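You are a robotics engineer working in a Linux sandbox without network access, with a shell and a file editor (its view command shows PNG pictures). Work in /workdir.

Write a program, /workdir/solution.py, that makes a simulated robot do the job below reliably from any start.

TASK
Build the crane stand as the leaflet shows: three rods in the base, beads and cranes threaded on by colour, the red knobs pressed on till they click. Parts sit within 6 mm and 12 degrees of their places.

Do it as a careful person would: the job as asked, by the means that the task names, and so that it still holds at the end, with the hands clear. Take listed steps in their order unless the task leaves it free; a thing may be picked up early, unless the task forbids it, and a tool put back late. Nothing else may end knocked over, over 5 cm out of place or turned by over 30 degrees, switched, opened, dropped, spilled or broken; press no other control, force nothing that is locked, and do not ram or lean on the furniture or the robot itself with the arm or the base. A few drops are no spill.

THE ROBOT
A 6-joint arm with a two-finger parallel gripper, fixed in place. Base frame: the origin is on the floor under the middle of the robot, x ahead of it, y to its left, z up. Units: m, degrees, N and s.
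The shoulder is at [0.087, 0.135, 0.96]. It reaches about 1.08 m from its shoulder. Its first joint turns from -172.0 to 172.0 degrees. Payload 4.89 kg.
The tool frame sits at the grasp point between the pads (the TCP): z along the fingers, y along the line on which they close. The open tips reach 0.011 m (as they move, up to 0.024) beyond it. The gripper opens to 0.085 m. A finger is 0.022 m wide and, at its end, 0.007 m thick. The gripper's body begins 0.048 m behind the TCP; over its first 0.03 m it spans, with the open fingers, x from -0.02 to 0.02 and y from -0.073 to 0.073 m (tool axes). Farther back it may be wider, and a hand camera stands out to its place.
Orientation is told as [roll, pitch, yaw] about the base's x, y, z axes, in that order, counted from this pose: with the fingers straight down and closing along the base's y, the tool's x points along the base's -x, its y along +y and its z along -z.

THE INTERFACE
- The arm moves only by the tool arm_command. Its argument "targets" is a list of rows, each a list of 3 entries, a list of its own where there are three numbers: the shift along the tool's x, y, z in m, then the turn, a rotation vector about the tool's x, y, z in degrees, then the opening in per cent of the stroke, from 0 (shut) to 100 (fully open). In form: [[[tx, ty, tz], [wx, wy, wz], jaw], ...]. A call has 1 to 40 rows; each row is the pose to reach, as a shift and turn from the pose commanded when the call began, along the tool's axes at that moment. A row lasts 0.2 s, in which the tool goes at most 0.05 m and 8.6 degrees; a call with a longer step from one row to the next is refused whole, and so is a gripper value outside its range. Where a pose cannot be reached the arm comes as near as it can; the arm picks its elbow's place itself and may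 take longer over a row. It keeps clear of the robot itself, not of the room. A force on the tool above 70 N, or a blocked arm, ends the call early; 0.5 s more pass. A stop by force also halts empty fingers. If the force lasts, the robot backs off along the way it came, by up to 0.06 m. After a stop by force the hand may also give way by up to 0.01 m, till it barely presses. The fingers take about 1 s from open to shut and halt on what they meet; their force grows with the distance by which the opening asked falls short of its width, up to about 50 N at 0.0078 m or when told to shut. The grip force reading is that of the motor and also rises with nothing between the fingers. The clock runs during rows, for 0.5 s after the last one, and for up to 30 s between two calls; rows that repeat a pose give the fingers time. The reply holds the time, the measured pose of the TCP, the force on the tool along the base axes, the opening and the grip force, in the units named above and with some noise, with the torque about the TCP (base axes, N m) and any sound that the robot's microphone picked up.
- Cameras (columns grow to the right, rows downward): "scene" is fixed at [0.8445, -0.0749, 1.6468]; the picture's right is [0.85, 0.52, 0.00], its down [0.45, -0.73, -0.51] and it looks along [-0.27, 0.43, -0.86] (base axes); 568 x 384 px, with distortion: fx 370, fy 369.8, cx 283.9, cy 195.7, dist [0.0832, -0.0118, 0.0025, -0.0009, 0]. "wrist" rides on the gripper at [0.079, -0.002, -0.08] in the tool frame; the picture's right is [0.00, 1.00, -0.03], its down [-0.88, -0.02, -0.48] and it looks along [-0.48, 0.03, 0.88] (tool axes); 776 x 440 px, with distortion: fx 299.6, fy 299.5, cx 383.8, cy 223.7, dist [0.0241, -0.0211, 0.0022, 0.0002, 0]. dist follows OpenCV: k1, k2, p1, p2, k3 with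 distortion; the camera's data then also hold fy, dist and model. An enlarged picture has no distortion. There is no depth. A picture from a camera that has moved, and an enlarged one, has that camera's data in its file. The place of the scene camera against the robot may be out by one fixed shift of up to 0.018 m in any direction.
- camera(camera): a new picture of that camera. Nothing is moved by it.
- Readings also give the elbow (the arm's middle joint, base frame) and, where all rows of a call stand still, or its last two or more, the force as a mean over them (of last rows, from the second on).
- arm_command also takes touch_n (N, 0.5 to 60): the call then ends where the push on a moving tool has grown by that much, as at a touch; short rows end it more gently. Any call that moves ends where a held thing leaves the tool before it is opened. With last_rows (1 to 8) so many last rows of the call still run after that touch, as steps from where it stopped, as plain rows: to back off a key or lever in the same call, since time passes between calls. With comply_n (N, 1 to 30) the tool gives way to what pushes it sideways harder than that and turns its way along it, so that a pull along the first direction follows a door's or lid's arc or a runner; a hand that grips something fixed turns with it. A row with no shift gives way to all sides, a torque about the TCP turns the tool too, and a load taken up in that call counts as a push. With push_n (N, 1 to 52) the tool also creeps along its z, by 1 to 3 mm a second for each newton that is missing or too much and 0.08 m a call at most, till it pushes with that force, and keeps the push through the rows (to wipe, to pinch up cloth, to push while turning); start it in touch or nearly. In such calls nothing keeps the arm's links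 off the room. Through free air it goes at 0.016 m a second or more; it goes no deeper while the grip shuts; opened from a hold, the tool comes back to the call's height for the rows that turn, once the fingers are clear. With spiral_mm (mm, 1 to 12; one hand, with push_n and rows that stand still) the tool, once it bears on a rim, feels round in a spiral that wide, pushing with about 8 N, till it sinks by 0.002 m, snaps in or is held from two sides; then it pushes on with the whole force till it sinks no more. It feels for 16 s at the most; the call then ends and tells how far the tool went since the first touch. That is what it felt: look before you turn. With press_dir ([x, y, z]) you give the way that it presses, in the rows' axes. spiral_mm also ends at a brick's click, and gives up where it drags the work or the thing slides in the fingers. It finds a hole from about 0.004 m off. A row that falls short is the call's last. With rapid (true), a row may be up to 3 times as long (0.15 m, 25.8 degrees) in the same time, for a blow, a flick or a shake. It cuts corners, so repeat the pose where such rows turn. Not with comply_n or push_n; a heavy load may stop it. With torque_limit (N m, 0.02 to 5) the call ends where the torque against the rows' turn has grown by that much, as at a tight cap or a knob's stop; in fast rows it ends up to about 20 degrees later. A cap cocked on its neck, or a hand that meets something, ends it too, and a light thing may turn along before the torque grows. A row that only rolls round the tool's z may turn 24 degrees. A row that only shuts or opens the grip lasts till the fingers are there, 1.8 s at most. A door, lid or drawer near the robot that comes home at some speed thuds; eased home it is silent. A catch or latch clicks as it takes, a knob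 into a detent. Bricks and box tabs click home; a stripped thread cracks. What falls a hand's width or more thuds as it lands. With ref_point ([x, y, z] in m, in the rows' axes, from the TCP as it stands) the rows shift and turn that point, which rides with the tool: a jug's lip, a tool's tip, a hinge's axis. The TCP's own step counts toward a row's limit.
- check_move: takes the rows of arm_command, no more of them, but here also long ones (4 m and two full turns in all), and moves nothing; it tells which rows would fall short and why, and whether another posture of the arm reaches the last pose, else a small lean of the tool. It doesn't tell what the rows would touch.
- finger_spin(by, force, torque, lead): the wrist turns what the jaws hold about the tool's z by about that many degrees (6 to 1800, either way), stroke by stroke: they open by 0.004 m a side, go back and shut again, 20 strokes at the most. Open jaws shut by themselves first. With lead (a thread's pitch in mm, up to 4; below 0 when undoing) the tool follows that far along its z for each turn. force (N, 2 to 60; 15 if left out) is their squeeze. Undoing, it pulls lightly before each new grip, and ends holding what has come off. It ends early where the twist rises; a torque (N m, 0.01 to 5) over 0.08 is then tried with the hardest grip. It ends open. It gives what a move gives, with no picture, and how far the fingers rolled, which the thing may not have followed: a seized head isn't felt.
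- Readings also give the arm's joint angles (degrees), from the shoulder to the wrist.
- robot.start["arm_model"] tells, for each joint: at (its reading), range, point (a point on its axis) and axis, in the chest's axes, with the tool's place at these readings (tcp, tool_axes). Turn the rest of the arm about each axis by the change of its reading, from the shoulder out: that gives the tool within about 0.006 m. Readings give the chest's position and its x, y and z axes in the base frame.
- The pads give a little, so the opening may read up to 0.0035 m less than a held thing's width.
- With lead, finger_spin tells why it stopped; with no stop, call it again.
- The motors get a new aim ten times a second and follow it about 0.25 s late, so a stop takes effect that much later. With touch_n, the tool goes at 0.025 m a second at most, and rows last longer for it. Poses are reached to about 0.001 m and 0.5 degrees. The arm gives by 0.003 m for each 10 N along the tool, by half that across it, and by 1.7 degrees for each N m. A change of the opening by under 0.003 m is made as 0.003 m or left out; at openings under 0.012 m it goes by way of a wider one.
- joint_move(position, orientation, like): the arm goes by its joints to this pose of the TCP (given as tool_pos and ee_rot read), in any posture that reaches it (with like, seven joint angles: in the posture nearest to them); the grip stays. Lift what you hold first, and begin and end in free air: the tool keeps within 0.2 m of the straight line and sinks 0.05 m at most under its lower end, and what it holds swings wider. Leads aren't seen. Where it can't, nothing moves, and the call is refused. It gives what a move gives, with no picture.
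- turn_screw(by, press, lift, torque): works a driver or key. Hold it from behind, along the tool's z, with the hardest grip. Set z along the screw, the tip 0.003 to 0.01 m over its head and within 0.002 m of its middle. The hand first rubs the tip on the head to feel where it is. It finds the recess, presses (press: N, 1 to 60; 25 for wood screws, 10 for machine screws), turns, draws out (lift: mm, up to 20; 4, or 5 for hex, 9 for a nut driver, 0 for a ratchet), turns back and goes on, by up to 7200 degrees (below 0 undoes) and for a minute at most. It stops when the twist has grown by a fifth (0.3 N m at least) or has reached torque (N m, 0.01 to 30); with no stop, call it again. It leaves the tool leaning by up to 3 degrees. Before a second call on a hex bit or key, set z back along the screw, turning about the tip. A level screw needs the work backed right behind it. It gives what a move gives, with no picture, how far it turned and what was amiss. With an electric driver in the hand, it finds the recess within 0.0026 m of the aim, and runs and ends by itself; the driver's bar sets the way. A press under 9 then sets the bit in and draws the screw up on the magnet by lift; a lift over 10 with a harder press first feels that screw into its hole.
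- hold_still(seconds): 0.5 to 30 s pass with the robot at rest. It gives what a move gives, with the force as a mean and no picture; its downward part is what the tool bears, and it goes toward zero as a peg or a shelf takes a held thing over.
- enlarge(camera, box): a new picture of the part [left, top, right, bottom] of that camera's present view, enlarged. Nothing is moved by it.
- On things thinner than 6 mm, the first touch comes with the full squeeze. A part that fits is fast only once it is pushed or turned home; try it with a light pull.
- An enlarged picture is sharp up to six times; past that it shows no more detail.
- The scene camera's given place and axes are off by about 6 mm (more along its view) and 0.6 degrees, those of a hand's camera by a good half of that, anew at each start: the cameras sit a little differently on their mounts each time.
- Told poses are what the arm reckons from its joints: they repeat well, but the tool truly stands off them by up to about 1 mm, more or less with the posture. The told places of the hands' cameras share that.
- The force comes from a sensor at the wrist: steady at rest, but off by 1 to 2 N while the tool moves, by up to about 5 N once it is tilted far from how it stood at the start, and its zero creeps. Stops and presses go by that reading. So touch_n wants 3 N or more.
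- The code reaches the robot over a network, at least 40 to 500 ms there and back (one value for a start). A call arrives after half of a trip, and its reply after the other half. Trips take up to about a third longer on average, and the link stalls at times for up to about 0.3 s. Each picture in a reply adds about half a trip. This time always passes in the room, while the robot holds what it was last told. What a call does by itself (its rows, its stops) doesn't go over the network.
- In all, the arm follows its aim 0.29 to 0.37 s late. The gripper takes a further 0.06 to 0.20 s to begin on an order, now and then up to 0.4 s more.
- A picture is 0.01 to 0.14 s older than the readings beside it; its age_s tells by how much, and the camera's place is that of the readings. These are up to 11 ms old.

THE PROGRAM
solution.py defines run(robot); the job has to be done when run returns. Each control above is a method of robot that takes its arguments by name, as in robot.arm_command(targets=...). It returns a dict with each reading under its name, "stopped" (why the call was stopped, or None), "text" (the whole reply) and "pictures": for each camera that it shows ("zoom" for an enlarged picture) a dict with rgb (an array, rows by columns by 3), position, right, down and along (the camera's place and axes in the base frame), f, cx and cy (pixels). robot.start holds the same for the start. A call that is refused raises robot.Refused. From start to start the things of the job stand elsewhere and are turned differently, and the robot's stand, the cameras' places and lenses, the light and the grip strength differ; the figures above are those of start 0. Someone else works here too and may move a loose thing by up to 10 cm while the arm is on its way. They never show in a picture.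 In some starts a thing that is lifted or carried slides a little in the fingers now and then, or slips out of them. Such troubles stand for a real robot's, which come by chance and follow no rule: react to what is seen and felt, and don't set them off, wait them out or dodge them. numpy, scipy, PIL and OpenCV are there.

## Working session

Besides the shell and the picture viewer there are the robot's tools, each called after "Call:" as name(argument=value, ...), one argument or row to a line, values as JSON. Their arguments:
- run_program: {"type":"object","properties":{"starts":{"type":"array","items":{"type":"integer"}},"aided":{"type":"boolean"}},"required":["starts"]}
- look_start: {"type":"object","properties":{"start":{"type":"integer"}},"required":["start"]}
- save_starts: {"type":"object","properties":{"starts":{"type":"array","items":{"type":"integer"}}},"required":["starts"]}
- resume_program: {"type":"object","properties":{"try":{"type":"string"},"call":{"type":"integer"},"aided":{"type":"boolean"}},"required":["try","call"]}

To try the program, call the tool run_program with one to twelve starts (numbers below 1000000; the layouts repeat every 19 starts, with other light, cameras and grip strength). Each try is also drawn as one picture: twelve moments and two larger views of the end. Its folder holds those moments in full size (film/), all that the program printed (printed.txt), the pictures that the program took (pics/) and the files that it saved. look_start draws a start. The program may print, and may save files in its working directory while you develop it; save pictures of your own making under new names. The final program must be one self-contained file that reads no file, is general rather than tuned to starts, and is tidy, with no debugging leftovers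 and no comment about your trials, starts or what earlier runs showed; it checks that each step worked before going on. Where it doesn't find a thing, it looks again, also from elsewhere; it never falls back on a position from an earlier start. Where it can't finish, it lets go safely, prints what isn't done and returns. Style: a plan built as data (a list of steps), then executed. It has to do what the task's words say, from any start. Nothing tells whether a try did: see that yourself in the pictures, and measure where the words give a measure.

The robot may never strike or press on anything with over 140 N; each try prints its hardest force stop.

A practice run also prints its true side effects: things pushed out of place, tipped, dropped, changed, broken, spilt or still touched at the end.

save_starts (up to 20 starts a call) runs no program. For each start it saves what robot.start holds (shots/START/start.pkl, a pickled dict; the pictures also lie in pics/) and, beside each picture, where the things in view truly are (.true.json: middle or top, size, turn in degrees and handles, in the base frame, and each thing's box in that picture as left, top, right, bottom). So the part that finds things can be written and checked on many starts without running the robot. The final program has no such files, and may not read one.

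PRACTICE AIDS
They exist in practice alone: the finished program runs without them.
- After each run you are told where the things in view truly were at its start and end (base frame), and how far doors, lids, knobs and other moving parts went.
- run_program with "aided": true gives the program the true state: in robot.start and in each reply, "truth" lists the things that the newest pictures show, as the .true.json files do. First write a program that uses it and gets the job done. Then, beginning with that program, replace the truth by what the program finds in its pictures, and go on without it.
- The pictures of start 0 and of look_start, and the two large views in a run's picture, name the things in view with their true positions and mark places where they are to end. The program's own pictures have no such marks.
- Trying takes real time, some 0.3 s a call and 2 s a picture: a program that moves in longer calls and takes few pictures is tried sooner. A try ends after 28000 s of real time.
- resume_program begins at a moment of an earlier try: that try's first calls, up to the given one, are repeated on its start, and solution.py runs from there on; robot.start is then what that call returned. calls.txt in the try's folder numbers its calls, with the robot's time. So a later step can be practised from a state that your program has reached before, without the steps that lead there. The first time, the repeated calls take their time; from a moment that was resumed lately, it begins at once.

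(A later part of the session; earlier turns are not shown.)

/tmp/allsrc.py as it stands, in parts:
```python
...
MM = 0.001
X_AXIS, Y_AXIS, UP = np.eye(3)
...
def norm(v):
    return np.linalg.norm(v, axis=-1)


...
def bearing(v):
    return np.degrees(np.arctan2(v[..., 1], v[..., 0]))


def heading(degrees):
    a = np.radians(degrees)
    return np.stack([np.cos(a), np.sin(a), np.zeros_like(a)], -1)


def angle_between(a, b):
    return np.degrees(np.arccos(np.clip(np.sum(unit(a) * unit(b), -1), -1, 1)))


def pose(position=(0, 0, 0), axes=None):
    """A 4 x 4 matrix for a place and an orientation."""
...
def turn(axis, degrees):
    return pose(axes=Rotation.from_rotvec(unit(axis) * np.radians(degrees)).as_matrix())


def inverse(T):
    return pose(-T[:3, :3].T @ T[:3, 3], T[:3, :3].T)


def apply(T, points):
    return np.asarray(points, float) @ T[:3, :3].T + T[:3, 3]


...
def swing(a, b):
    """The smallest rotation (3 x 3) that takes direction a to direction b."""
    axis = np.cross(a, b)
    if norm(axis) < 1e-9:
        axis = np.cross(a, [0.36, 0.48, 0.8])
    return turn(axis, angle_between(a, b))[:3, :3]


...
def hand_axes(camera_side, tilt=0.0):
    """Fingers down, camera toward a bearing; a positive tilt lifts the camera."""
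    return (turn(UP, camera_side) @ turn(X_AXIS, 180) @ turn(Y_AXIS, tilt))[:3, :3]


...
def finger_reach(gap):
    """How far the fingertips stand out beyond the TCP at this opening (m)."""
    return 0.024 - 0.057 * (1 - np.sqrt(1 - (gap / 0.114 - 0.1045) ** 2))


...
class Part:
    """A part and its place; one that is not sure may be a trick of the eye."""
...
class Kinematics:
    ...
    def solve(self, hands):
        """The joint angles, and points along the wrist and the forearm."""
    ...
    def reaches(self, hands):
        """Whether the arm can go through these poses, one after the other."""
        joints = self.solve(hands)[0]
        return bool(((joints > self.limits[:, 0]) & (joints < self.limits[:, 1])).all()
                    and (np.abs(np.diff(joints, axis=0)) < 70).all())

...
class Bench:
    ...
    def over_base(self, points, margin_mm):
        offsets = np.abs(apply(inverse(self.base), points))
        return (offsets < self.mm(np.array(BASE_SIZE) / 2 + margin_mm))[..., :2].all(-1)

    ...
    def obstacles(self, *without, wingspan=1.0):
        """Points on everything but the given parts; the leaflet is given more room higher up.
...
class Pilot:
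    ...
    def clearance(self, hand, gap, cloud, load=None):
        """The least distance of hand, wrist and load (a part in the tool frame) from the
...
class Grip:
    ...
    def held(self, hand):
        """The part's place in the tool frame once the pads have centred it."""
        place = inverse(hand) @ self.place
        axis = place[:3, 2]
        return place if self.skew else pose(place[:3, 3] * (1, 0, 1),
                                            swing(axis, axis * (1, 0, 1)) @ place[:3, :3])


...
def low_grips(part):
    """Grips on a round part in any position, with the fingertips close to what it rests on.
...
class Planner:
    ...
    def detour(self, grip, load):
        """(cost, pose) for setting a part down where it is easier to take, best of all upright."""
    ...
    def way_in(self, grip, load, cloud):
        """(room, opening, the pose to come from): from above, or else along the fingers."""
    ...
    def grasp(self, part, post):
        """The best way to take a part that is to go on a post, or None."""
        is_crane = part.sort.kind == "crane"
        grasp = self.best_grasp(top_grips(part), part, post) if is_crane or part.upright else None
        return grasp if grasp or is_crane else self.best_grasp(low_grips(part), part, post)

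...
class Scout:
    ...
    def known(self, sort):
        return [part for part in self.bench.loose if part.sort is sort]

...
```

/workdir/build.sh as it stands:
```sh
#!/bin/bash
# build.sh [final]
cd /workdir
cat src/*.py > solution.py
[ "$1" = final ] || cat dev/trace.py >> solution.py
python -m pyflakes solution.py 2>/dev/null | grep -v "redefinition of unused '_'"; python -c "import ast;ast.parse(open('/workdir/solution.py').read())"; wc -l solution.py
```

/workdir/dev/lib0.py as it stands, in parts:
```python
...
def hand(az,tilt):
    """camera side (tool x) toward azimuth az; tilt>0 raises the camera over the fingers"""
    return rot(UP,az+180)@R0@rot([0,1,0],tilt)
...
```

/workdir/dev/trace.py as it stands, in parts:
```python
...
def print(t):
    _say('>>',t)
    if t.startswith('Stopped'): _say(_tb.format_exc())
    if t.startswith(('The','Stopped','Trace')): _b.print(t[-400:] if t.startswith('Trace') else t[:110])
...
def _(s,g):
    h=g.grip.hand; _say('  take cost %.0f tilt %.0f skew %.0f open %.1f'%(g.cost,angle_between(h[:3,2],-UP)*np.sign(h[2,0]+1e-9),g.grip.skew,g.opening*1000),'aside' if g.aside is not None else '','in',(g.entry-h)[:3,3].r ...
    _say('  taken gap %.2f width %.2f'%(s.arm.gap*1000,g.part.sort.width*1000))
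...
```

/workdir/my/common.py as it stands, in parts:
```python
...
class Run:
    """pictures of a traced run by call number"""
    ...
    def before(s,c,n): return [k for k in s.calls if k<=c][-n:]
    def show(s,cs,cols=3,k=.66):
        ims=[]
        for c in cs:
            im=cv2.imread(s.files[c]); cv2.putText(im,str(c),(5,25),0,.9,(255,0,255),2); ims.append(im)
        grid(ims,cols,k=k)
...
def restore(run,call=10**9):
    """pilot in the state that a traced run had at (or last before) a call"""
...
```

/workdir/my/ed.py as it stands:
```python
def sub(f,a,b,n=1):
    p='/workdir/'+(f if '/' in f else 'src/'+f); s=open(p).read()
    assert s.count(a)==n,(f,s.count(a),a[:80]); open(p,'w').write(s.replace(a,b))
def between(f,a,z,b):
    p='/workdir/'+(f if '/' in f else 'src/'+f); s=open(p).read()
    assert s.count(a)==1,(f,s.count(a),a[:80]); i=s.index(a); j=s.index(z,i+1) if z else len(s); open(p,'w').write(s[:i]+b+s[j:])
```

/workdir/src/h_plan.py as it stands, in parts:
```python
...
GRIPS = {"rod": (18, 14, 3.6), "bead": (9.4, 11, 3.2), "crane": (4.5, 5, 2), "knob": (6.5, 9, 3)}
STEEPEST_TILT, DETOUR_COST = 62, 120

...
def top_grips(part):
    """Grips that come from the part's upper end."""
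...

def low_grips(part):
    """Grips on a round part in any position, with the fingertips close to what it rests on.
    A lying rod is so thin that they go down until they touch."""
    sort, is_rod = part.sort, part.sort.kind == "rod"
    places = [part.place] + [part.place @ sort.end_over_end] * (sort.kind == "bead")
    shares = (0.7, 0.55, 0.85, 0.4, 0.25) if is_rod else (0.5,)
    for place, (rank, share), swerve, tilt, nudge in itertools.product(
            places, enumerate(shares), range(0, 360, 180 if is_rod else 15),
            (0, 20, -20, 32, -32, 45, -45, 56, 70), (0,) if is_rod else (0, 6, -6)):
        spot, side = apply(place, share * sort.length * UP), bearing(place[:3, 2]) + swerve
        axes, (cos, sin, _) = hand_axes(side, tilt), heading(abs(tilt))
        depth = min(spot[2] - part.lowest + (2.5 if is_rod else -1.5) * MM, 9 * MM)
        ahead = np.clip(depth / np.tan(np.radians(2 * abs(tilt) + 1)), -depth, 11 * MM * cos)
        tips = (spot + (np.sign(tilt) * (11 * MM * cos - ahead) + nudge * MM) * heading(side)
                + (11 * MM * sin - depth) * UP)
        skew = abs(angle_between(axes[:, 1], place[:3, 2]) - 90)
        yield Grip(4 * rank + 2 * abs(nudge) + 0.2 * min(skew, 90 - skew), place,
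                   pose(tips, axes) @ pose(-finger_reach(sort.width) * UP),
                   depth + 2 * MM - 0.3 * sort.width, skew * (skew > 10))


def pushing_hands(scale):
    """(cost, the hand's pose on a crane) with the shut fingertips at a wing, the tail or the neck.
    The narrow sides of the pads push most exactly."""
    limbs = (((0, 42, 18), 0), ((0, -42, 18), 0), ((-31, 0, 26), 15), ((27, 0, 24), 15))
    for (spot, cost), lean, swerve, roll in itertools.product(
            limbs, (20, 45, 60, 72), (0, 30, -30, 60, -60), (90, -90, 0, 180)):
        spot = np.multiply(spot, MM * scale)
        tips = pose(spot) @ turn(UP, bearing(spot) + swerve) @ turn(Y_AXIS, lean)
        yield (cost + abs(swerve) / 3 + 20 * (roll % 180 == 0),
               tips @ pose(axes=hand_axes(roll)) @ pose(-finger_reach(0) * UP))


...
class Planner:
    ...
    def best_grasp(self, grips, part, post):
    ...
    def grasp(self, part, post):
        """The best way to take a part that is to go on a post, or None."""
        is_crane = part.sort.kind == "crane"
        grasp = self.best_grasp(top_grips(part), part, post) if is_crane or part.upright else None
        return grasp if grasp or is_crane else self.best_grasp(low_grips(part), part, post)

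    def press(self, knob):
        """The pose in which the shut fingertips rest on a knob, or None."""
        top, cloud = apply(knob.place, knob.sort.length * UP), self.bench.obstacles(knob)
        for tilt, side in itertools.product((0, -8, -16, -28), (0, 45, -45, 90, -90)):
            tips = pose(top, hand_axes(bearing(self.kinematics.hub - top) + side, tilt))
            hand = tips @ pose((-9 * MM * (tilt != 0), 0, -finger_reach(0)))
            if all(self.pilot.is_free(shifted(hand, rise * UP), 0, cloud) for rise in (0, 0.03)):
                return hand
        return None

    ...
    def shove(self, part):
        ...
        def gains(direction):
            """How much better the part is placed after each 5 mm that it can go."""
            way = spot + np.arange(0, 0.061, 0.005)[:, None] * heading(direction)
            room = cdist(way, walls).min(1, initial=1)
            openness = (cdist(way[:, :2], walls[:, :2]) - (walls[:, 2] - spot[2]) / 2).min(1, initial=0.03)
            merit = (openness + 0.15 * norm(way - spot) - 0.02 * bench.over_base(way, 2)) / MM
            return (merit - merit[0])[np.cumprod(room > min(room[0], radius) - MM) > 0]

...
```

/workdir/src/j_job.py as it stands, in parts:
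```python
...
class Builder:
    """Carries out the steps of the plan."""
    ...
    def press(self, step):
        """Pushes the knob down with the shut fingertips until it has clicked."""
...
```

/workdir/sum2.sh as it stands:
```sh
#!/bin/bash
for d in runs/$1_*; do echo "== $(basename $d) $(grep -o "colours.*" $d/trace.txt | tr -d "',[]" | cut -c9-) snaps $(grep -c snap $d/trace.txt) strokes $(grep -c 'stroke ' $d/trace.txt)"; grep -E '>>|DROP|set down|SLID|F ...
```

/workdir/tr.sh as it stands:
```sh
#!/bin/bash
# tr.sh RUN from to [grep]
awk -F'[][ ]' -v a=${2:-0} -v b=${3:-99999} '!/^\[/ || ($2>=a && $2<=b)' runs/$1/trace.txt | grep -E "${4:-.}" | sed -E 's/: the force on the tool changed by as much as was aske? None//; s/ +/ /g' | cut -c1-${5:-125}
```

```bash
cd /workdir && ./sum2.sh 035; ./tr.sh 035_start2032 55 150 | head -50
```

```text
== 035_start2024 red yellow orange green blue purple snaps 3 strokes 0
[81 38s] load SLID rod 0 [ 1 0 -11] [ 0 -0 -0. ]
[355 84s] >> put the knob (left): it slipped out of the fingers
== 035_start2025 red yellow blue purple orange green snaps 3 strokes 1
[267 89s] >> put the bead (middle): it slipped out of the fingers
[283 94s] load SLID bead 0 [0. 0. 3] [-0. -0 -0. ]
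== 035_start2026 red yellow purple blue orange green snaps 3 strokes 0
== 035_start2027 red yellow purple green orange blue snaps 3 strokes 1
== 035_start2028 red yellow blue green orange purple snaps 3 strokes 0
== 035_start2029 red yellow orange blue purple green snaps 3 strokes 0
[265 89s] >> put the bead (right): it slipped out of the fingers
== 035_start2030 red yellow purple green orange blue snaps 3 strokes 0
[223 67s] >> put the bead (left): it slipped out of the fingers
== 035_start2031 red yellow purple green orange blue snaps 3 strokes 0
[44 45s] >> put the rod (left): it slipped out of the fingers
[369 109s] >> put the knob (left): it slipped out of the fingers
== 035_start2032 red yellow green blue orange purple snaps 0 strokes 0
[61 40s] load SLID rod 0 [-0 -0 -1] [-0 0 0. ]
[83 52s] >> put the rod (right): it slipped out of the fingers
[89 56s] >> shove rod [310 343 -17] lean 24 by [-56 32 0. ]
[106 67s] >> put the rod (right): it had to be pushed into the open
[114 72s] >> shove rod [268 347 -17] lean 42 by [-50 -40 0. ]
[133 82s] >> put the rod (right): it had to be pushed into the open
[139 86s] >> shove rod [233 365 -23] lean 24 by [-56 -31 0. ]
[149 93s] >> put the rod (right): it had to be pushed into the open
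[153 97s] >> shove rod [233 365 -24] lean 42 by [-62 19 0. ]
[167 108s] >> put the rod (right): it had to be pushed into the open
[173 112s] >> shove rod [233 365 -24 ] lean 24 by [-63 -15 0. ]
[185 125s] >> put the rod (right): it had to be pushed into the open
[191 130s] >> shove rod [233 365 -23] lean 25 by [21 12 0. ]
[202 139s] >> put the rod (right): it had to be pushed into the open
[206 143s] >> shove rod [233 365 -23] lean 24 by [-57 -30 0. ]
[218 152s] >> put the rod (right): it had to be pushed into the open
[224 159s] >> shove rod [233 364 -23] lean 42 by [-62 19 0. ]
[238 172s] >> put the rod (right): it had to be pushed into the open
[244 177s] >> shove rod [233 364 -23] lean 25 by [-46 -44 0. ]
[255 184s] >> put the rod (right): it had to be pushed into the open
[259 188s] >> shove rod [233 365 -24] lean 24 by [-63 -14 0. ]
[271 199s] >> put the rod (right): it had to be pushed into the open
[277 204s] >> shove rod [233 365 -23] lean 24 by [-57 -30 0. ]
[289 216s] >> put the rod (right): it had to be pushed into the open
[295 221s] >> shove rod [233 365 -24. ] lean 42 by [-62 18 0. ]
[307 231s] >> put the rod (right): it had to be pushed into the open
[311 235s] >> shove rod [233 365 -23] lean 24 by [-63 -14 0. ]
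[323 247s] >> put the rod (right): it had to be pushed into the open
[329 254s] >> shove rod [233 365 -23] lean 24 by [ 4 14 0. ]
[346 270s] >> put the rod (right): it had to be pushed into the open
[352 276s] >> shove rod [241 368 -23] lean 42 by [-61 -21 0. ]
[369 286s] >> put the rod (right): it had to be pushed into the open
[369 286s] >> Stopped: gave up on: put the rod (right). Not done: put the rod (right); put the bead (left); pu
== 035_start2033 red yellow blue purple orange green snaps 3 strokes 1
[81 39s] load SLID rod 0 [ -0 0 -20] [ 0 0 -0. ]
[103 56s] >> put the bead (left): it slipped out of the fingers
[122 74s] >> put the bead (left): the fingers missed it
[420 155s] >> put the knob (middle): it slipped out of the fingers
[480 170s] bore True FLIP
[484 170s] set down knob [734 481 748 ] lean 180 height -0
[484 170s] >> put the knob (right): it cannot be brought there in this grip
[491 174s] bore True FLIP
== 035_start2034 red yellow green blue orange purple snaps 3 strokes 0
[81 39s] load SLID rod 0 [ 0 0 -9] [ 0 -0 -0. ]
[184 70s] >> put the yellow crane (middle): it slipped out of the fingers
[350 109s] >> put the purple crane (right): it slipped out of the fingers
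== 035_start2035 red yellow blue purple orange green snaps 3 strokes 1
[55 40s] taken gap 3.50 width 3.52
[60 40s] shape score 0.78/0.78 at [689.89 450.87 766.61] lean 0.0 yaw -0.0 moved [-0.75 -1.99 1.01]
[61 40s] load SLID rod 0.60 [-0.75 -0.16 -1.75] [-0.08 0.37 0. ]
[63 40s] lower True (0, 0) drop 0.0 vs seat [0.15 0.39 0.16] F [-0.4 0.3 2.2] q [ 25. 38. 88. 146. 88. -5.]
[67 40s] shape score 0.92/0.92 at [692.62 451.68 884.97] lean 0.1 yaw -87.7 moved [2.73 0.81 0.02]
[67 40s] STEP put the rod (right)
[72 41s] shape score 0.85/0.84 at [1005.29 219.38 886.38] lean 0.0 yaw 0.0 moved [ 1.54 0.4 -1.35]
[72 41s] measure rod score 0.85/0.84 at [1005.32 219.49 749.46] lean 0.0 yaw 0.0 moved [ 1.33 0.59 -2.25]
[72 41s] take cost 18 tilt -20 skew 0 open 13.5 in [ 0. 0. 49.] q [ 6. 68. 29. 117. 92. 5.]
[75 41s] taken gap 3.50 width 3.52
[76 41s] ! stopped in row 10: the held thing left the tool; the commanded pose is None [ 0. -0.5 -0.9] [1001.7 219. 932.9]
[83 47s] register [1. 0.22 0.75] rod0 bea6 kno3 red1 ora1 yel1 gre1* blu1 pur1
[83 52s] register [1. 0.22 0.75] rod1* bea6 kno3 red1 ora1 yel1 gre1* blu1 pur1
[83 52s] >> put the rod (right): it slipped out of the fingers
[89 55s] measure rod score 0.76/0.72 at [1008.95 211.91 752.18] lean 92.6 yaw 150.7 moved [ 1.28 -0.19 -1.26]
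[89 56s] >> shove rod [310.53 343.62 -17.52] lean 24 by [-56.15 32.75 0. ]
[93 56s] ! stopped in row 6 [-0.6 -0.7 -0.4] [1008.1 177.6 774.2]
[106 62s] register [1.05 0.15 0.75] rod0 bea6 kno3 red1 ora1 yel1 gre1* blu1 pur1
[106 67s] register [1.05 0.15 0.75] rod1* bea6 kno3 red1 ora1 yel1 gre1* blu1 pur1
[106 67s] >> put the rod (right): it had to be pushed into the open
[114 71s] measure rod score 0.68/0.50 at [1053.2 264.19 748.4 ] lean 89.4 yaw -154.5 moved [-0.49 0.11 1.27]
[114 72s] >> shove rod [268.79 347.68 -17.53] lean 42 by [-50.69 -40.68 0. ]
[119 72s] ! stopped in row 13 [0.8 0.5 0.6] [1059.5 232.5 765.5]
[133 78s] register [1.05 0.2 0.75] rod0 bea6 kno3 red1 ora1 yel1 gre1* blu1 pur1
[133 82s] register [1.05 0.2 0.75] rod1* bea6 kno3 red1 ora1 yel1 gre1* blu1 pur1
[133 82s] >> put the rod (right): it had to be pushed into the open
[139 85s] measure rod score 0.69/0.51 at [1015.13 280.06 743.81] lean 90.8 yaw 52.0 moved [ 1.01 0.35 -0.24]
[139 86s] >> shove rod [233.28 365.21 -23.81] lean 24 by [-56.99 -31.26 0. ]
[142 86s] ! stopped in row 17 [ 0. -0.4 0.6] [1020.5 251. 774.2]
[149 90s] register [1.06 0.23 0.75] rod0 bea6 kno3 red1 ora1 yel1 gre1* blu1 pur1
[149 93s] register [1.06 0.23 0.75] rod1* bea6 kno3 red1 ora1 yel1 gre1* blu1 pur1
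[149 93s] >> put the rod (right): it had to be pushed into the open
 File "solution.py", line 2419, in run
 builder.do(to_do[0])
 ~~~~~~~~~~^^^^^^^^^^
 File "solution.py", line 2455, in new
 g=after(*a,**k); next(g); r=old(*a,**k)
 ~~~^^^^^^^^
 File "solution.py", line 2135, in do
 raise CannotFinish(f"gave up on: {step}")
<run_path>.CannotFinish: gave up on: put the rod (right)
```

```bash
cd /workdir/my && export OMP_NUM_THREADS=1 && python - <<'E'
from common import *
R=Run('035_start2032'); R.show(R.before(83,3)[1:2]+R.before(89,4)[1:2]+R.before(114,4)[1:2]+R.before(133,3)[1:2]+R.before(139,4)[1:4:2],3,.66)
E
```

```text
(no output)
```

View /workdir/my/m.png

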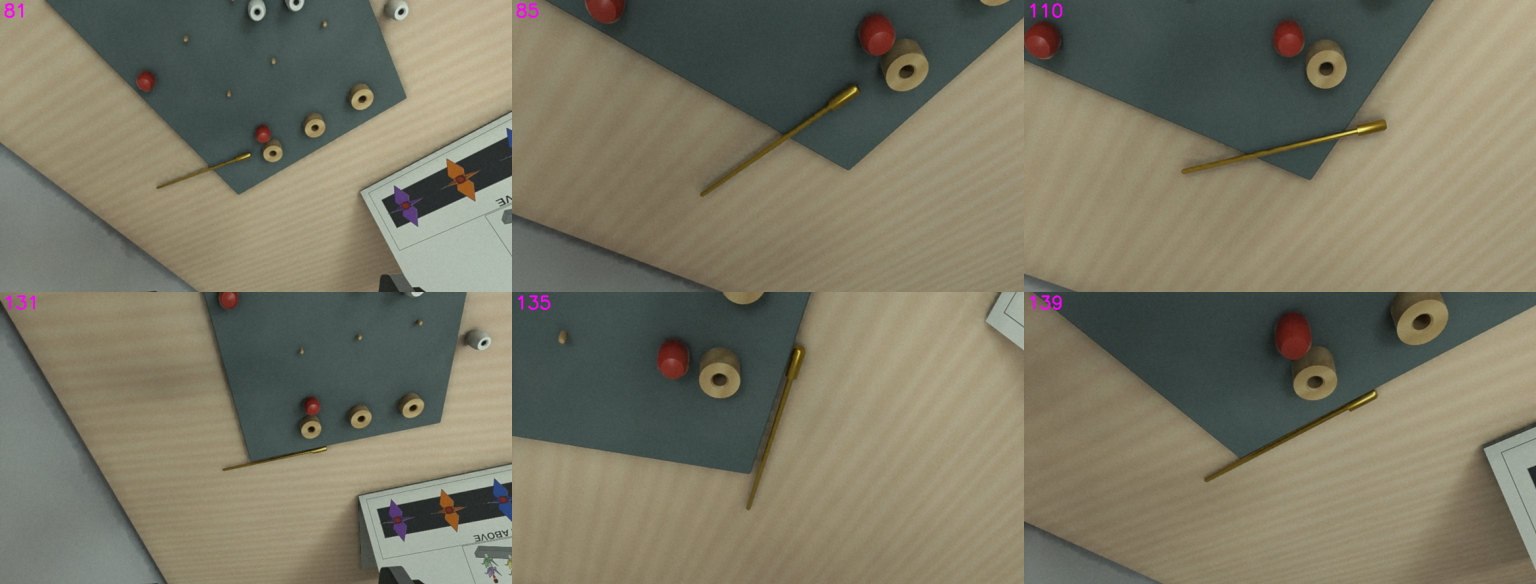

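```bash
cd /workdir/my && export OMP_NUM_THREADS=1 && cat > t_far.py <<'E'
from common import *
for c in (83,106,133):
    P=restore('035_start2032',c); B=Builder(P); pl=B.planner; part=B.scout.known(P.bench.sorts['rod'])[0]
    print(c,part.place[:3,3],part.place[:3,2],P.kinematics.hub,P.kinematics.upper,P.kinematics.fore,P.kinematics.link,P.kinematics.hand); cloud=P.bench.obstacles(part)
    for g in low_grips(part):
        if not P.kinematics.reaches(g.hand): continue
        load=Part(part.sort,g.held(g.hand)); room,op,entry=pl.way_in(g,load,cloud)
        print('  cost',g.cost.round(),'z',g.hand[:3,2],'q',P.kinematics.solve(g.hand)[0][0].round(),'room %.1f'%(room*1000),'clear %.1f'%(P.clearance(g.hand,op,cloud)*1000),pl.detour(g,load)[0])
    g=pl.grasp(part,2); print('grasp',g and g.cost)
E
python t_far.py; grep -n "def hand_axes" -A10 ../src/a_geom.py; python - <<'E'
import pickle
print(pickle.load(open('/workdir/shots/0/start.pkl','rb'))['arm_model']['range'])
E
```

```text
83 [1.08 0.1  0.75] [-0.54  0.84  0.06] [0.06 0.   0.96] 0.42498307438470795 0.39198175735812635 0.0999993733915408 0.24209001378504483
grasp None
106 [1.05 0.26 0.75] [-0.07 -1.   -0.  ] [0.06 0.   0.96] 0.42498307438470795 0.39198175735812635 0.0999993733915408 0.24209001378504483
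grasp None
133 [1.01 0.28 0.74] [ 0.7  -0.71  0.  ] [0.06 0.   0.96] 0.42498307438470795 0.39198175735812635 0.0999993733915408 0.24209001378504483
grasp None
117:def hand_axes(camera_side, tilt=0.0):
118-    """Fingers down, camera toward a bearing; a positive tilt lifts the camera."""
119-    return (turn(UP, camera_side) @ turn(X_AXIS, 180) @ turn(Y_AXIS, tilt))[:3, :3]
120-
121-
[[-170.0, 170.0], [-95.0, 112.0], [0.0, 0.0], [2.0, 164.0], [-66.0, 273.0], [-170.0, 170.0], [-175.0, 175.0]]
```

```bash
cd /workdir && cat my/mkresume.py drop.sh dev/e10.py; grep -n "skew" src/*.py dev/trace.py | cut -c1-150; sed -n 1,62p src/e_parts.py
```

```text
"""mkresume.py RUN CALL NSTEPS: solution.py goes on from a traced state"""
from common import *
import base64,re,zlib
run,call,n=sys.argv[1],int(sys.argv[2]),int(sys.argv[3]); d='/workdir/runs/'+run
S=pickle.load(open(d+'/states.pkl','rb')); R=Run(d); st=dict(R.start); st.pop('truth',None)
st['pictures']={'wrist':dict(st['pictures']['wrist'],rgb=np.zeros_like(st['pictures']['wrist']['rgb']))}
cols=eval(re.search(r'colours (.*)',open(d+'/trace.txt').read())[1]); k=max(k for k in S if k<=call); print('state of',k)
blob=base64.b64encode(zlib.compress(pickle.dumps((st,S[k],cols,R.cast)))).decode()
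os.system('/workdir/build.sh')
open('/workdir/solution.py','a').write(f'''
def _run(robot):
    import base64,zlib
    robot.start,(base,scale,leaflet,loose,stacks,clear,extent,mount,aim,gap),cols,cast=_pickle.loads(zlib.decompress(base64.b64decode("{blob}")))
    arm=Arm(robot); eye=Eye(robot,arm); eye.mount,eye.cast=mount,cast; arm.note(robot.hold_still(seconds=.5)); arm.aim=arm.at; arm.opening=min(arm.gap,.085); B=Bench(base,scale,leaflet)
    _pickle.dump((mount,cast),open('cal.pkl','wb')); _say('colours',cols); _say('base score',scale)
    f=lambda ps:[Part(B.sorts[n],p,s) for n,p,s in ps]
    B.loose,B.stacks,B.clearings,B.extent=f(loose),[f(x) for x in stacks],clear,extent
    b=Builder(Pilot(arm,eye,B)); plan=make_plan(cols); i=[i for i,s in enumerate(plan) if s.action=='put'][len(B.built)]
    {(sys.argv+['pass'])[4]}
    for s in plan[i:i+{n}]: b.do(s)
    print('The steps are done')
''')
#!/bin/bash
cd /workdir; ./build.sh; sed "s/__KINDS__/'$1'.split(',')/" dev/${2:-e10}.py >> solution.py

# dev: open the gripper on purpose while carrying, at chosen steps
_DROP={'steps':None,'armed':False}
_KINDS=__KINDS__
_old_do=Builder.do; _old_go=Pilot.go
def _do(s,step):
    if _DROP['steps'] is None:
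        _DROP['rng']=rng=np.random.default_rng(int(s.bench.base[0,3]*1e6)); _DROP['n']=-1
        groups={'rod':[0,1,2],'bead1':[3,4,5],'crane1':[6,7,8],'bead2':[9,10,11],'crane2':[12,13,14],'knob':[15,16,17]}
        _DROP['steps']={int(rng.choice(groups[k])) for k in _KINDS}
    if step.action=='put':
        _DROP['n']+=1; _DROP['armed']=_DROP['n'] in _DROP['steps']
    return _old_do(s,step)
def _go(s,goal,load=None):
    if load is None or not _DROP['armed']: return _old_go(s,goal,load)
    _DROP['armed']=False; arm=s.arm; P=s.route(goal,load); k=int(len(P)*_DROP['rng'].uniform(.05,1))
    if k>30: arm.follow(P[:k-30]); P=P[k-30:]; k=30
    P=(P+[P[-1]]*3)[:k+3]; wide=load.sort.width+0.006
    rows=[[t[:3,3].tolist(),turn_vector(t[:3,:3]).tolist(),float(100*(arm.opening if i<k else wide)/0.085)] for i,t in enumerate(inverse(arm.aim)@P)]
    arm.note(arm.robot.arm_command(targets=rows)); arm.aim=arm.at; arm.opening=wide
    _say('DROP',load.sort.name,apply(inverse(s.bench.base),arm.at[:3,3])*1000)
    raise Slipped('dropped on purpose')
Builder.do=_do; Pilot.go=_go
src/c_vision.py:159:        askew = norm(sample(image, pixels + tangents) - sample(image, pixels - tangents))
src/c_vision.py:160:        clean = np.maximum(contrast - askew, 0)
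src/h_plan.py:11:    """The hand on a part. It also holds when it stops short by the slack; with a skew
src/h_plan.py:17:    skew: float = 0.0
src/h_plan.py:23:        return place if self.skew else pose(place[:3, 3] * (1, 0, 1),
src/h_plan.py:63:        askew = abs(wrap(2 * side)) / 2 if sort.kind == "crane" else 0
src/h_plan.py:65:        bite = min(deepest - 2.5 * MM * ramp(askew, 15, 45), (height - (3 + 11 * sin) * MM) / cos)
src/h_plan.py:67:        yield Grip(0.3 * abs(tilt) + 0.5 * askew, part.place, part.place @ hand, min(bite - MM, 7 * MM))
src/h_plan.py:85:        skew = abs(angle_between(axes[:, 1], place[:3, 2]) - 90)
src/h_plan.py:86:        yield Grip(4 * rank + 2 * abs(nudge) + 0.2 * min(skew, 90 - skew), place,
src/h_plan.py:88:                   depth + 2 * MM - 0.3 * sort.width, skew * (skew > 10))
src/h_plan.py:105:    fingers at a spot of a part. Where they go askew, only their edge is behind the spot."""
src/h_plan.py:113:        for face, skew in itertools.product(range(side, side + 360, 90), (0, 1, -1)):
src/h_plan.py:116:                yield (8 * abs(skew), heading(face), (face + 30 * skew) % 360,
src/h_plan.py:117:                       shifted(hand, skew * ((corners @ edge).max() - radius / 2) * edge))
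src/h_plan.py:192:        for cost, hand in [(60, grip.hand)] if grip.skew else ways:
src/h_plan.py:208:        span = np.dot(heading(grip.skew), (sort.width, sort.length, 0))
src/h_plan.py:238:        for cost, grip in sorted(options, key=lambda option: option[0] + 200 * (option[1].skew > 0)):
src/h_plan.py:240:            if cost + DETOUR_COST * (grip.skew > 0) > limit:
src/h_plan.py:247:            stance = None if grip.skew else self.stance(load, post)
src/j_job.py:167:        if not any(arm.close_on(size - squeeze) for size in [sort.length] * bool(grip.skew) + [sort.width]):
src/j_job.py:321:        raise Setback(f"the {step.part} are still askew")
dev/trace.py:92:    h=g.grip.hand; _say('  take cost %.0f tilt %.0f skew %.0f open %.1f'%(g.cost,angle_between(h[:3,2],-UP)*np.sign(h[2,0]+1e-9),g.gri
# ---------------------------------------------------------------- finding parts

GOOD_FIT, FAIR_FIT, CLEAR_EVIDENCE = 0.55, 0.4, 95
# A part's patch of colour: its height, its size and how far its middle may lie from the
# part's (mm), and the least share of it that has to show.
PATCHES = {"rod": (3, 30, 36, 0.02), "bead": (10, 5, 3, 0.15), "knob": (10, 5, 3, 0.15),
           "crane": (19, 14, 12, 0.2), "ring": (12, 9, 0, 0.2), "peg": (6, 1.5, 0, 0.2)}


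def leans_of(kind, shape):
    """The ways in which a part may lie, the straightest first; a rod may lean on something."""
    if kind == "crane":
        downs = np.unique(np.round(ConvexHull(shape.vertices).equations[:, :3], 3), axis=0)
        return [pose(axes=swing(down, -UP)) for down in downs[np.argsort(downs[:, 2])]]
    angles = {"rod": (91, 99, 85, 77, 69), "bead": (90,), "knob": (90,)}
    return [turn(Y_AXIS, angle) for angle in angles.get(kind, ())]


class Sort:
    """One sort of part: its shape, its colour and the ways in which it can rest."""

    def __init__(self, kind, scale, colour=None):
        self.kind, self.scale, self.name = kind, scale, f"{colour} {kind}" if colour else kind
        self.hue = {"rod": BRASS_HUE, "knob": CRANE_HUES["red"]}.get(kind, CRANE_HUES.get(colour))
        self.shape = Shape(crane_mesh() if kind == "crane" else lathe(PROFILES[kind]), scale)
        self.length, self.width = LENGTH[kind] * MM * scale, GRIP_WIDTH[kind] * MM * scale
        self.skin = self.shape.surface(3 * MM)
        yaws = np.array([turn(UP, yaw) for yaw in range(0, 360, {"crane": 10, "rod": 2}.get(kind, 30))])
        self.rests = [yaws @ self.rested(lean) for lean in leans_of(kind, self.shape)]
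        self.end_over_end = pose(self.length * UP) @ turn(X_AXIS, 180)

    def rested(self, lean):
        """The part over the origin: a rod with its middle there, others with their underside."""
        middle, lowest = apply(lean, self.skin).mean(0), apply(lean, self.shape.vertices)[:, 2].min()
        return shifted(lean, -np.r_[middle[:2], middle[2] - 3 * MM if self.kind == "rod" else lowest])

    def looks(self, picture, near):
        """How much each pixel looks like such a part, 0 to 1."""
        if self.kind in ("crane", "knob"):
            return picture.likeness(self.hue)
        window = min(int(4 * self.width * picture.pixels_per_metre(near)) | 3, 151)
        if self.kind == "rod":
            warmth = np.log(picture.smooth + 8) @ np.float32([0.5, 0.5, -1])
            disc = cv2.getStructuringElement(cv2.MORPH_ELLIPSE, (window, window))
            return ramp(cv2.morphologyEx(warmth, cv2.MORPH_TOPHAT, disc), 0.1, 0.42)
        around = cv2.medianBlur(np.ascontiguousarray(picture.rgb), window) / picture.cast
        red, green, blue = cv2.split(np.log((picture.smooth + 8) / (around + 8)))
        warmer = (red + green) / 2 - blue
        if self.kind == "bead":
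            return (ramp(np.abs(blue) + np.maximum(-warmer, 0), 0.07, 0.3) * ramp(green, -0.7, -0.4)
                    * ramp(picture.hsv[1], 0.42, 0.3))
        return ramp(red, 0.05, 0.3) * ramp(warmer, 0.06, 0.26)


@dataclass(eq=False)
class Part:
    """A part and its place; one that is not sure may be a trick of the eye."""
    sort: Sort
    place: np.ndarray
    sure: bool = True

    @property
```

```bash
cd /workdir/my && export OMP_NUM_THREADS=1 && python - <<'E'
from ed import *
between('h_plan.py','@dataclass\nclass Grip:','@dataclass\nclass Grasp:','''@dataclass
class Grip:
    """The hand on a part, which takes up `span` between the open fingers. It also holds when
    it stops short by the slack. A skewed part turns as the fingers close, so its place is lost."""
    cost: float
    place: np.ndarray
    hand: np.ndarray
    span: float
    slack: float
    skewed: bool = False

    def held(self, hand):
        """The part's place in the tool frame once the pads have centred it."""
        place = inverse(hand) @ self.place
        axis = place[:3, 2]
        return place if self.skewed else pose(place[:3, 3] * (1, 0, 1),
                                              swing(axis, axis * (1, 0, 1)) @ place[:3, :3])


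''')
sub('h_plan.py','''        yield Grip(0.3 * abs(tilt) + 0.5 * askew, part.place, part.place @ hand, min(bite - MM, 7 * MM))''',
'''        yield Grip(0.3 * abs(tilt) + 0.5 * askew, part.place, part.place @ hand, sort.width,
                   min(bite - MM, 7 * MM))''')
between('h_plan.py','def low_grips(part):','def pushing_hands','''def low_hands(spot, side, depth):
    """The hand at a spot, tilted more or less, with the fingertips' edge this far below it."""
    for tilt in (0, 20, -20, 32, -32, 45, -45, 56, 70):
        cos, sin, _ = heading(abs(tilt))
        ahead = np.clip(depth / np.tan(np.radians(2 * abs(tilt) + 1)), -depth, 11 * MM * cos)
        yield pose(spot + np.sign(tilt) * (11 * MM * cos - ahead) * heading(side)
                   + (11 * MM * sin - depth) * UP, hand_axes(side, tilt))


def round_grips(part):
    """Grips on a bead or knob in any position, with the fingertips close to what it rests on."""
    sort = part.sort
    places = [part.place] + [part.place @ sort.end_over_end] * (sort.kind == "bead")
    spot = apply(part.place, sort.length / 2 * UP)
    depth = min(spot[2] - part.lowest - 1.5 * MM, 9 * MM)
    for place, swerve, nudge in itertools.product(places, range(0, 360, 15), (0, 6, -6)):
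        side = bearing(place[:3, 2]) + swerve
        for tips in low_hands(spot + nudge * MM * heading(side), side, depth):
            skew = abs(angle_between(tips[:3, 1], place[:3, 2]) - 90)
            yield Grip(2 * abs(nudge) + 0.2 * min(skew, 90 - skew), place,
                       tips @ pose(-finger_reach(sort.width) * UP),
                       np.dot(heading(skew * (skew > 10)), (sort.width, sort.length, 0)),
                       depth + 2 * MM - 0.3 * sort.width, bool(skew > 10))


def rod_grips(rod, cloud):
    """Grips on a fallen rod, which is so thin that the fingertips go down until they touch.
    Fingers that straddle it at an angle swing it into line, if no points are in its way."""
    sort = rod.sort
    for rank, share in enumerate((0.7, 0.55, 0.85, 0.4, 0.25)):
        spot = apply(rod.place, share * sort.length * UP)
        depth, near = min(spot[2] - rod.lowest + 2.5 * MM, 9 * MM), cloud[norm(cloud - spot) < 0.14]
        for swerve in (0, 20, -20, 35, -35, 48, -48):
            sweep = [pose(spot) @ turn(UP, swerve * t) @ pose(-spot) @ rod.place for t in (0.3, 0.65, 1)]
            if swerve and any((cdist(apply(place, sort.skin), near) < 3 * MM).any() for place in sweep):
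                continue
            cos, sin, _ = heading(abs(swerve))
            for side in bearing(sweep[-1][:3, 2]) + np.array([0, 180]):
                for tips in low_hands(spot, side, depth):
                    yield Grip(4 * rank + 7 * abs(swerve), sweep[-1],
                               tips @ pose(-finger_reach(sort.width) * UP),
                               (sort.width + 14 * MM * sin) / cos, depth + 2 * MM - 0.3 * sort.width)


''')
sub('h_plan.py','def low_hands(spot, side, depth):\n    """The hand at a spot, tilted more or less, with the fingertips\' edge this far below it."""','def low_tips(spot, side, depth):\n    """Poses of the fingertips at a spot, tilted more or less, with their edge this far below it."""')
sub('h_plan.py','low_hands(','low_tips(',2)
sub('h_plan.py','if grip.skew else ways','if grip.skewed else ways')
sub('h_plan.py','''        span = np.dot(heading(grip.skew), (sort.width, sort.length, 0))
        for opening in span +''','''        for opening in grip.span +''')
sub('h_plan.py','200 * (option[1].skew > 0)','200 * option[1].skewed')
sub('h_plan.py','DETOUR_COST * (grip.skew > 0)','DETOUR_COST * grip.skewed')
sub('h_plan.py','None if grip.skew else','None if grip.skewed else')
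between('h_plan.py','        is_crane = part.sort.kind == "crane"\n','    def press(self, knob)','''        kind = part.sort.kind
        grasp = self.best_grasp(top_grips(part), part, post) if kind == "crane" or part.upright else None
        if grasp or kind == "crane":
            return grasp
        grips = rod_grips(part, self.bench.obstacles(part)) if kind == "rod" else round_grips(part)
        return self.best_grasp(grips, part, post)

''')
sub('h_plan.py','''            merit = (openness + 0.15 * norm(way - spot) - 0.02 * bench.over_base(way, 2)) / MM
''','''            too_far = np.maximum(norm((way - self.kinematics.hub)[:, :2]) - EASY_REACH, 0)
            merit = (openness + 0.15 * norm(way - spot) - 0.02 * bench.over_base(way, 2) - too_far / 2) / MM
''')
sub('h_plan.py','STEEPEST_TILT, DETOUR_COST = 62, 120','STEEPEST_TILT, DETOUR_COST, EASY_REACH = 62, 120, 0.9')
sub('j_job.py','[sort.length] * bool(grip.skew)','[sort.length] * grip.skewed')
sub('dev/trace.py','g.grip.skew,','g.grip.skewed,')
E
cat > t_far.py <<'E'
from common import *
for c in (83,106,133):
    P=restore('035_start2032',c); B=Builder(P); pl=B.planner; part=B.scout.known(P.bench.sorts['rod'])[0]
    if c==83: part.place=part.place@part.sort.end_over_end
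    t=time.time(); g=pl.grasp(part,2); print('grasp',g and (g.cost,g.grip.cost,g.opening,g.aside is not None,g.grip.hand[:3,2]),time.time()-t)
# map of feasibility
hub=P.kinematics.hub; P.bench.loose=[p for p in P.bench.loose if p is part or p.sort.kind=='crane']
for r in (.86,.92,.97,1.02,1.07,1.12):
    out=[]
    for a in range(0,360,30):
        mid=hub*(1,1,0)+r*heading(8)+(P.bench.table+.003)*UP
        part.place=pose(mid)@turn(UP,8+a)@turn(Y_AXIS,90.5)@pose(-.07*UP); t=time.time(); g=pl.grasp(part,2)
        out.append('%4s%s/%.0f'%('%d'%(g.grip.cost//35*5) if g else '--','a' if g and g.aside is not None else ' ',time.time()-t))
    print(r,' '.join(out))
E
python t_far.py
```

```text
grasp (np.float64(307.85250753172016), 140, np.float64(0.018842343132533967), True, array([ 0.56, -0.43, -0.71])) 0.8994786739349365
grasp (np.float64(195.34103759522066), 144, np.float64(0.018842343132533967), False, array([ 0.34,  0.76, -0.56])) 0.31267571449279785
grasp (np.float64(440.7631063209883), 261, np.float64(0.01910101186340851), True, array([ 0.52, -0.1 , -0.85])) 0.5625715255737305
0.86    0a/2    0a/5    0a/4    0 /3    0 /3    0 /2    0a/3    0 /2    0 /4    0 /5    0a/5    0a/4
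0.92    0a/2    0a/3    0a/2   20 /2    0 /2    0 /2    0a/2    0 /2    0 /2   20 /5    0a/3    0a/4
0.97    0a/1    0a/2    0a/2   35 /1    0 /1    0 /2    0a/2    0 /2    0 /1   35 /2    0a/2    0a/3
1.02    0a/1    0a/2   20a/1   45 /1   20 /1    0 /1    0a/1    0 /1   20 /1   45 /1   20a/1    0a/1
1.07    0a/0    0a/0   35a/0   -- /0   -- /0    0 /0    0a/1    0 /0   35 /0   -- /0   -- /0    0a/0
1.12   -- /0   -- /0   -- /0   -- /0   -- /0   -- /0   -- /0   -- /0   -- /0   -- /0   -- /0   -- /0
```

```bash
cd /workdir/my && export OMP_NUM_THREADS=1 && python mkresume.py 035_start2032 83 1
```

```text
2583 solution.py
state of 83
```

Call:
resume_program(
  try="035_start2032",
  call=83,
)

```text
start 2032: the program ran to its end; ended at 309 s after 48 calls; force stops 0; side effects: the hand isn't clear of crane rod1; picture: runs/036_start2032/film.png
truly, at the start (base frame, m): slate crane base middle [0.691, 0.451, 0.754], turned -88.0 degrees; brass rod middle [0.921, 0.334, 0.818], turned -56.0 degrees; white paper bead middle [0.752, 0.241, 0.753], turned 99.0 degrees; small red crane middle [0.513, 0.79, 0.772], turned 49.0 degrees; white paper bead middle [0.839, 0.321, 0.753], turned 157.0 degrees; small blue crane middle [0.449, 0.718, 0.772], turned 49.0 degrees; brass rod middle [0.955, 0.307, 0.818], turned 47.0 degrees; white paper bead middle [0.856, 0.194, 0.761], turned 94.0 degrees; small yellow crane middle [0.535, 0.644, 0.772], turned 49.0 degrees; white paper bead middle [0.844, 0.226, 0.761], turned 46.0 degrees; small orange crane middle [0.471, 0.571, 0.772], turned 49.0 degrees; brass rod middle [1.006, 0.219, 0.818], turned 173.0 degrees; white paper bead middle [0.75, 0.164, 0.761], turned -38.0 degrees; small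 green crane middle [0.318, 0.693, 0.766], turned 165.0 degrees; white paper bead middle [0.807, 0.136, 0.761], turned 87.0 degrees; small purple crane middle [0.598, 0.716, 0.772], turned 49.0 degrees
truly, at the end (base frame, m): slate crane base middle [0.691, 0.451, 0.754], turned -88.0 degrees; brass rod middle [0.687, 0.562, 0.818], turned -41.0 degrees; white paper bead middle [0.752, 0.241, 0.753], turned 99.0 degrees; small red crane middle [0.513, 0.79, 0.772], turned 49.0 degrees; white paper bead middle [0.839, 0.321, 0.753], turned 157.0 degrees; small blue crane middle [0.449, 0.718, 0.772], turned 49.0 degrees; brass rod middle [0.691, 0.451, 0.818], turned 62.0 degrees; white paper bead middle [0.856, 0.194, 0.761], turned 94.0 degrees; small yellow crane middle [0.535, 0.644, 0.772], turned 49.0 degrees; white paper bead middle [0.844, 0.226, 0.761], turned 46.0 degrees; brass rod middle [0.695, 0.34, 0.818], turned -120.0 degrees; white paper bead middle [0.75, 0.164, 0.761], turned -38.0 degrees; white paper bead middle [0.807, 0.136, 0.761], turned 87.0 degrees; small purple crane middle [0.598, 0.716, 0.772], turned 49.0 degrees; red end knob middle [0.935, 0.094, 0.758], turned 139.0 degrees; red end knob middle [0.978, 0.222, 0.758], turned 70.0 degrees
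The steps are done
```

```bash
cd /workdir/my && export OMP_NUM_THREADS=1 && python mkresume.py 035_start2032 133 1
```

```text
2583 solution.py
state of 133
```

Call:
resume_program(
  try="035_start2032",
  call=133,
)

```text
start 2032: the program ran to its end; ended at 891 s after 232 calls; force stops 0; side effects: the hand isn't clear of crane rod2; picture: runs/037_start2032/film.png
truly, at the start (base frame, m): slate crane base middle [0.691, 0.451, 0.754], turned -88.0 degrees; brass rod middle [0.921, 0.334, 0.818], turned -56.0 degrees; white paper bead middle [0.752, 0.241, 0.753], turned 99.0 degrees; small red crane middle [0.513, 0.79, 0.772], turned 49.0 degrees; white paper bead middle [0.839, 0.321, 0.753], turned 157.0 degrees; small blue crane middle [0.449, 0.718, 0.772], turned 49.0 degrees; brass rod middle [0.955, 0.307, 0.818], turned 47.0 degrees; white paper bead middle [0.856, 0.194, 0.761], turned 94.0 degrees; small yellow crane middle [0.535, 0.644, 0.772], turned 49.0 degrees; white paper bead middle [0.844, 0.226, 0.761], turned 46.0 degrees; small orange crane middle [0.471, 0.571, 0.772], turned 49.0 degrees; brass rod middle [1.006, 0.219, 0.818], turned 173.0 degrees; white paper bead middle [0.75, 0.164, 0.761], turned -38.0 degrees; small green crane middle [0.318, 0.693, 0.766], turned 165.0 degrees; white paper bead middle [0.807, 0.136, 0.761], turned 87.0 degrees; small purple crane middle [0.598, 0.716, 0.772], turned 49.0 degrees
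truly, at the end (base frame, m): slate crane base middle [0.691, 0.451, 0.754], turned -88.0 degrees; brass rod middle [0.687, 0.562, 0.818], turned -41.0 degrees; small red crane middle [0.513, 0.79, 0.772], turned 49.0 degrees; small blue crane middle [0.449, 0.718, 0.772], turned 49.0 degrees; brass rod middle [0.691, 0.451, 0.818], turned 62.0 degrees; small yellow crane middle [0.535, 0.644, 0.772], turned 49.0 degrees; small orange crane middle [0.471, 0.571, 0.772], turned 49.0 degrees; brass rod middle [1.061, 0.233, 0.744], turned 46.0 degrees; small green crane middle [0.318, 0.693, 0.766], turned 165.0 degrees; white paper bead middle [0.805, 0.135, 0.761], turned 87.0 degrees; small purple crane middle [0.598, 0.716, 0.772], turned 49.0 degrees; red end knob middle [0.932, 0.092, 0.758], turned 139.0 degrees; red end knob middle [0.976, 0.22, 0.758], turned 70.0 degrees; red end knob middle [0.792, 0.099, 0.758], turned -33.0 degrees; bead board middle [0.893, 0.187, 0.752], turned -46.0 degrees; crane stand leaflet middle [0.971, 0.589, 0.874], turned -44.0 degrees
R)
         ~~~~^^^^
  File "solution.py", line 2594, in _run
    for s in plan[i:i+1]: b.do(s)
                          ~~~~^^^
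  File "solution.py", line 2483, in new
    g=after(*a,**k); next(g); r=old(*a,**k)
                                ~~~^^^^^^^^
  File "solution.py", line 2163, in do
    raise CannotFinish(f"gave up on: {step}")
<run_path>.CannotFinish: gave up on: put the rod (right)
```

```bash
cd /workdir; for d in $(ls runs | tail -2); do echo == $d; ./tr.sh $d | grep -v register | head -40; done
```

```text
== 036_start2032
[1 1s] colours ['red', 'yellow', 'green', 'blue', 'orange', 'purple']
[1 1s] base score 0.9780007182054888
[1 1s] STEP put the rod (right)
[9 6s] measure rod score 0.80/0.78 at [1009.59 212.33 751.7 ] lean 92.3 yaw 162.4 moved [ 1.68 0.07 -1.41]
[9 7s] take cost 308 tilt 45 skew 0 open 18.8 aside in [ 0. 0. 27.] q [ 7. 86. 20. 142. 120. -145.]
[14 7s] taken gap 3.50 width 3.52
[18 7s] ! stopped in row 19 [ 1.1 -0.4 -0.1] [495.3 395.6 765.2]
[20 7s] set down rod [503.44 410.91 746.8 ] lean 90 height 2.4
[20 7s] >> put the rod (right): it had to be set down for a better grip
[29 13s] measure rod score 0.93/0.90 at [535.45 471.79 743.82] lean 91.1 yaw 103.9 moved [ 0.19 0.28 -4.27]
[29 23s] take cost 40 tilt 32 skew 0 open 13.5 in [ 0. 0. 25.] q [ 19. 35. 130. 190. 69. 141.]
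[33 23s] ! stopped in row 9 [0.2 0.2 0.8] [488.2 381.7 767.1]
[35 23s] taken gap 3.50 width 3.52
[41 24s] shape score 0.79/0.73 at [695.24 339.85 766.49] lean 0.2 yaw -0.0 moved [ 1.06 -1.77 -0.12]
[42 24s] load kept rod 0.79 [-0.32 -0.61 -0.84] [-0.37 0.2 -0. ]
[44 24s] lower True (0, 0) drop 0.0 vs seat [ 0.09 -0.25 0.03] F [-0.2 -0.9 1.6] q [ 18. 45. 117. 221. 92. 1.]
[48 24s] shape score 0.90/0.90 at [689.95 341.3 885.34] lean 0.1 yaw -87.7 moved [-5.29 1.45 0.51]
[48 24s] >> The steps are done
[48 24s] END real 218 s None
== 037_start2032
[1 1s] colours ['red', 'yellow', 'green', 'blue', 'orange', 'purple']
[1 1s] base score 0.9780007182054888
[1 1s] STEP put the rod (right)
[8 5s] measure rod score 0.71/0.51 at [1014.88 280.01 744.11] lean 90.8 yaw -148.1 moved [0.74 0.27 0.07]
[8 6s] take cost 436 tilt -32 skew 0 open 19.1 aside in [ 0. 0. 24.] q [ 10. 81. 26. 137. 100. 16.]
[11 6s] ! stopped in row 7 [-0.1 -1.1 -0.6] [1033.1 257.2 774.1]
[12 6s] >> put the rod (right): the fingers met something
[17 9s] measure rod score 0.82/0.73 at [1016.04 280.43 742.81] lean 90.8 yaw -143.3 moved [ 1.03 0.29 -1.21]
[17 9s] take cost 643 tilt -32 skew 0 open 19.1 aside in [ 0. 0. 24.] q [ 10. 81. 25. 137. 100. 16.]
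[20 9s] ! stopped in row 6 [ 0. -1.1 -0.4] [1034.6 257.6 774.2]
[21 9s] >> put the rod (right): the fingers met something
[28 14s] measure rod score 0.73/0.65 at [1015.44 280.09 743.74] lean 90.8 yaw 107.5 moved [-0.58 -0.32 0.93]
[28 15s] >> shove rod [233.4 365.38 -23.78] lean 24 by [-47.73 -44.12 0. ]
[31 15s] ! stopped in row 17 [0.8 0.5 1.1] [1008.1 272.5 771.5]
[40 27s] >> put the rod (right): it had to be pushed into the open
[46 32s] measure rod score 0.70/0.49 at [1015.32 280.1 743.64] lean 90.9 yaw -140.6 moved [ 1.05 0.38 -0.72]
[46 32s] take cost 842 tilt -32 skew 0 open 19.1 aside in [ 0. 0. 24.] q [ 10. 81. 26. 137. 100. 16.]
[49 32s] ! stopped in row 7 [ 0. -0.8 0. ] [1033.8 257.4 774.1]
[50 32s] >> put the rod (right): the fingers met something
[55 35s] measure rod score 0.83/0.74 at [1015.52 280.31 743.21] lean 90.7 yaw 74.1 moved [ 0.03 0.03 -0.24]
[55 36s] take cost 1044 tilt -32 skew 0 open 19.1 aside in [ 0. 0. 24.] q [ 10. 81. 25. 137. 100. 16.]
[58 36s] ! stopped in row 7 [ 0. -1.3 0. ] [1034. 257.2 774.3]
[59 36s] >> put the rod (right): the fingers met something
[66 40s] measure rod score 0.73/0.61 at [1015.3 280.14 743.87] lean 90.7 yaw 63.8 moved [-0.17 -0.12 0.63]
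[66 41s] >> shove rod [233.33 365.27 -23.62] lean 24 by [-57.52 -30.26 0. ]
[69 41s] ! stopped in row 17 [ 0.2 -0.2 0.3] [1020.8 250.9 774.2]
[76 50s] >> put the rod (right): it had to be pushed into the open
[82 54s] measure rod score 0.69/0.48 at [1014.96 279.98 743.97] lean 90.8 yaw 174.2 moved [ 1.41 1.02 -2.04]
[82 56s] >> shove rod [233.38 365.02 -23.59] lean 42 by [-46.95 -44.95 0. ]
[87 56s] ! stopped in row 10 [ 0.3 -1.4 -0.1] [1027.7 283. 765.4]
[101 66s] >> put the rod (right): it had to be pushed into the open
[107 69s] measure rod score 0.80/0.74 at [1008.95 280.49 744.46] lean 90.7 yaw 112.0 moved [ 0.43 -0.21 1. ]
[107 70s] take cost 1322 tilt -32 skew 0 open 30.8 aside in [ 0. 0. 24.] q [ 7. 77. 34. 143. 91. 2.]
[110 70s] ! stopped in row 8 [ 0.1 -1.2 0.3] [1027.8 256.6 773.4]
[111 70s] >> put the rod (right): the fingers met something
[120 75s] measure rod score 0.78/0.68 at [1009.59 280.71 743.83] lean 90.7 yaw 53.2 moved [ 0.6 0.17 -0.59]
[120 76s] >> shove rod [231.36 360.81 -23.63] lean 24 by [-56.43 -32.25 0. ]
[123 77s] ! stopped in row 17 [ 0.3 -0.8 0.5] [991.7 270.1 774.2]
[132 87s] >> put the rod (right): it had to be pushed into the open
[140 92s] measure rod score 0.78/0.60 at [1009.16 280.66 744.06] lean 90.8 yaw 52.3 moved [-1.31 0.73 1.86]
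```

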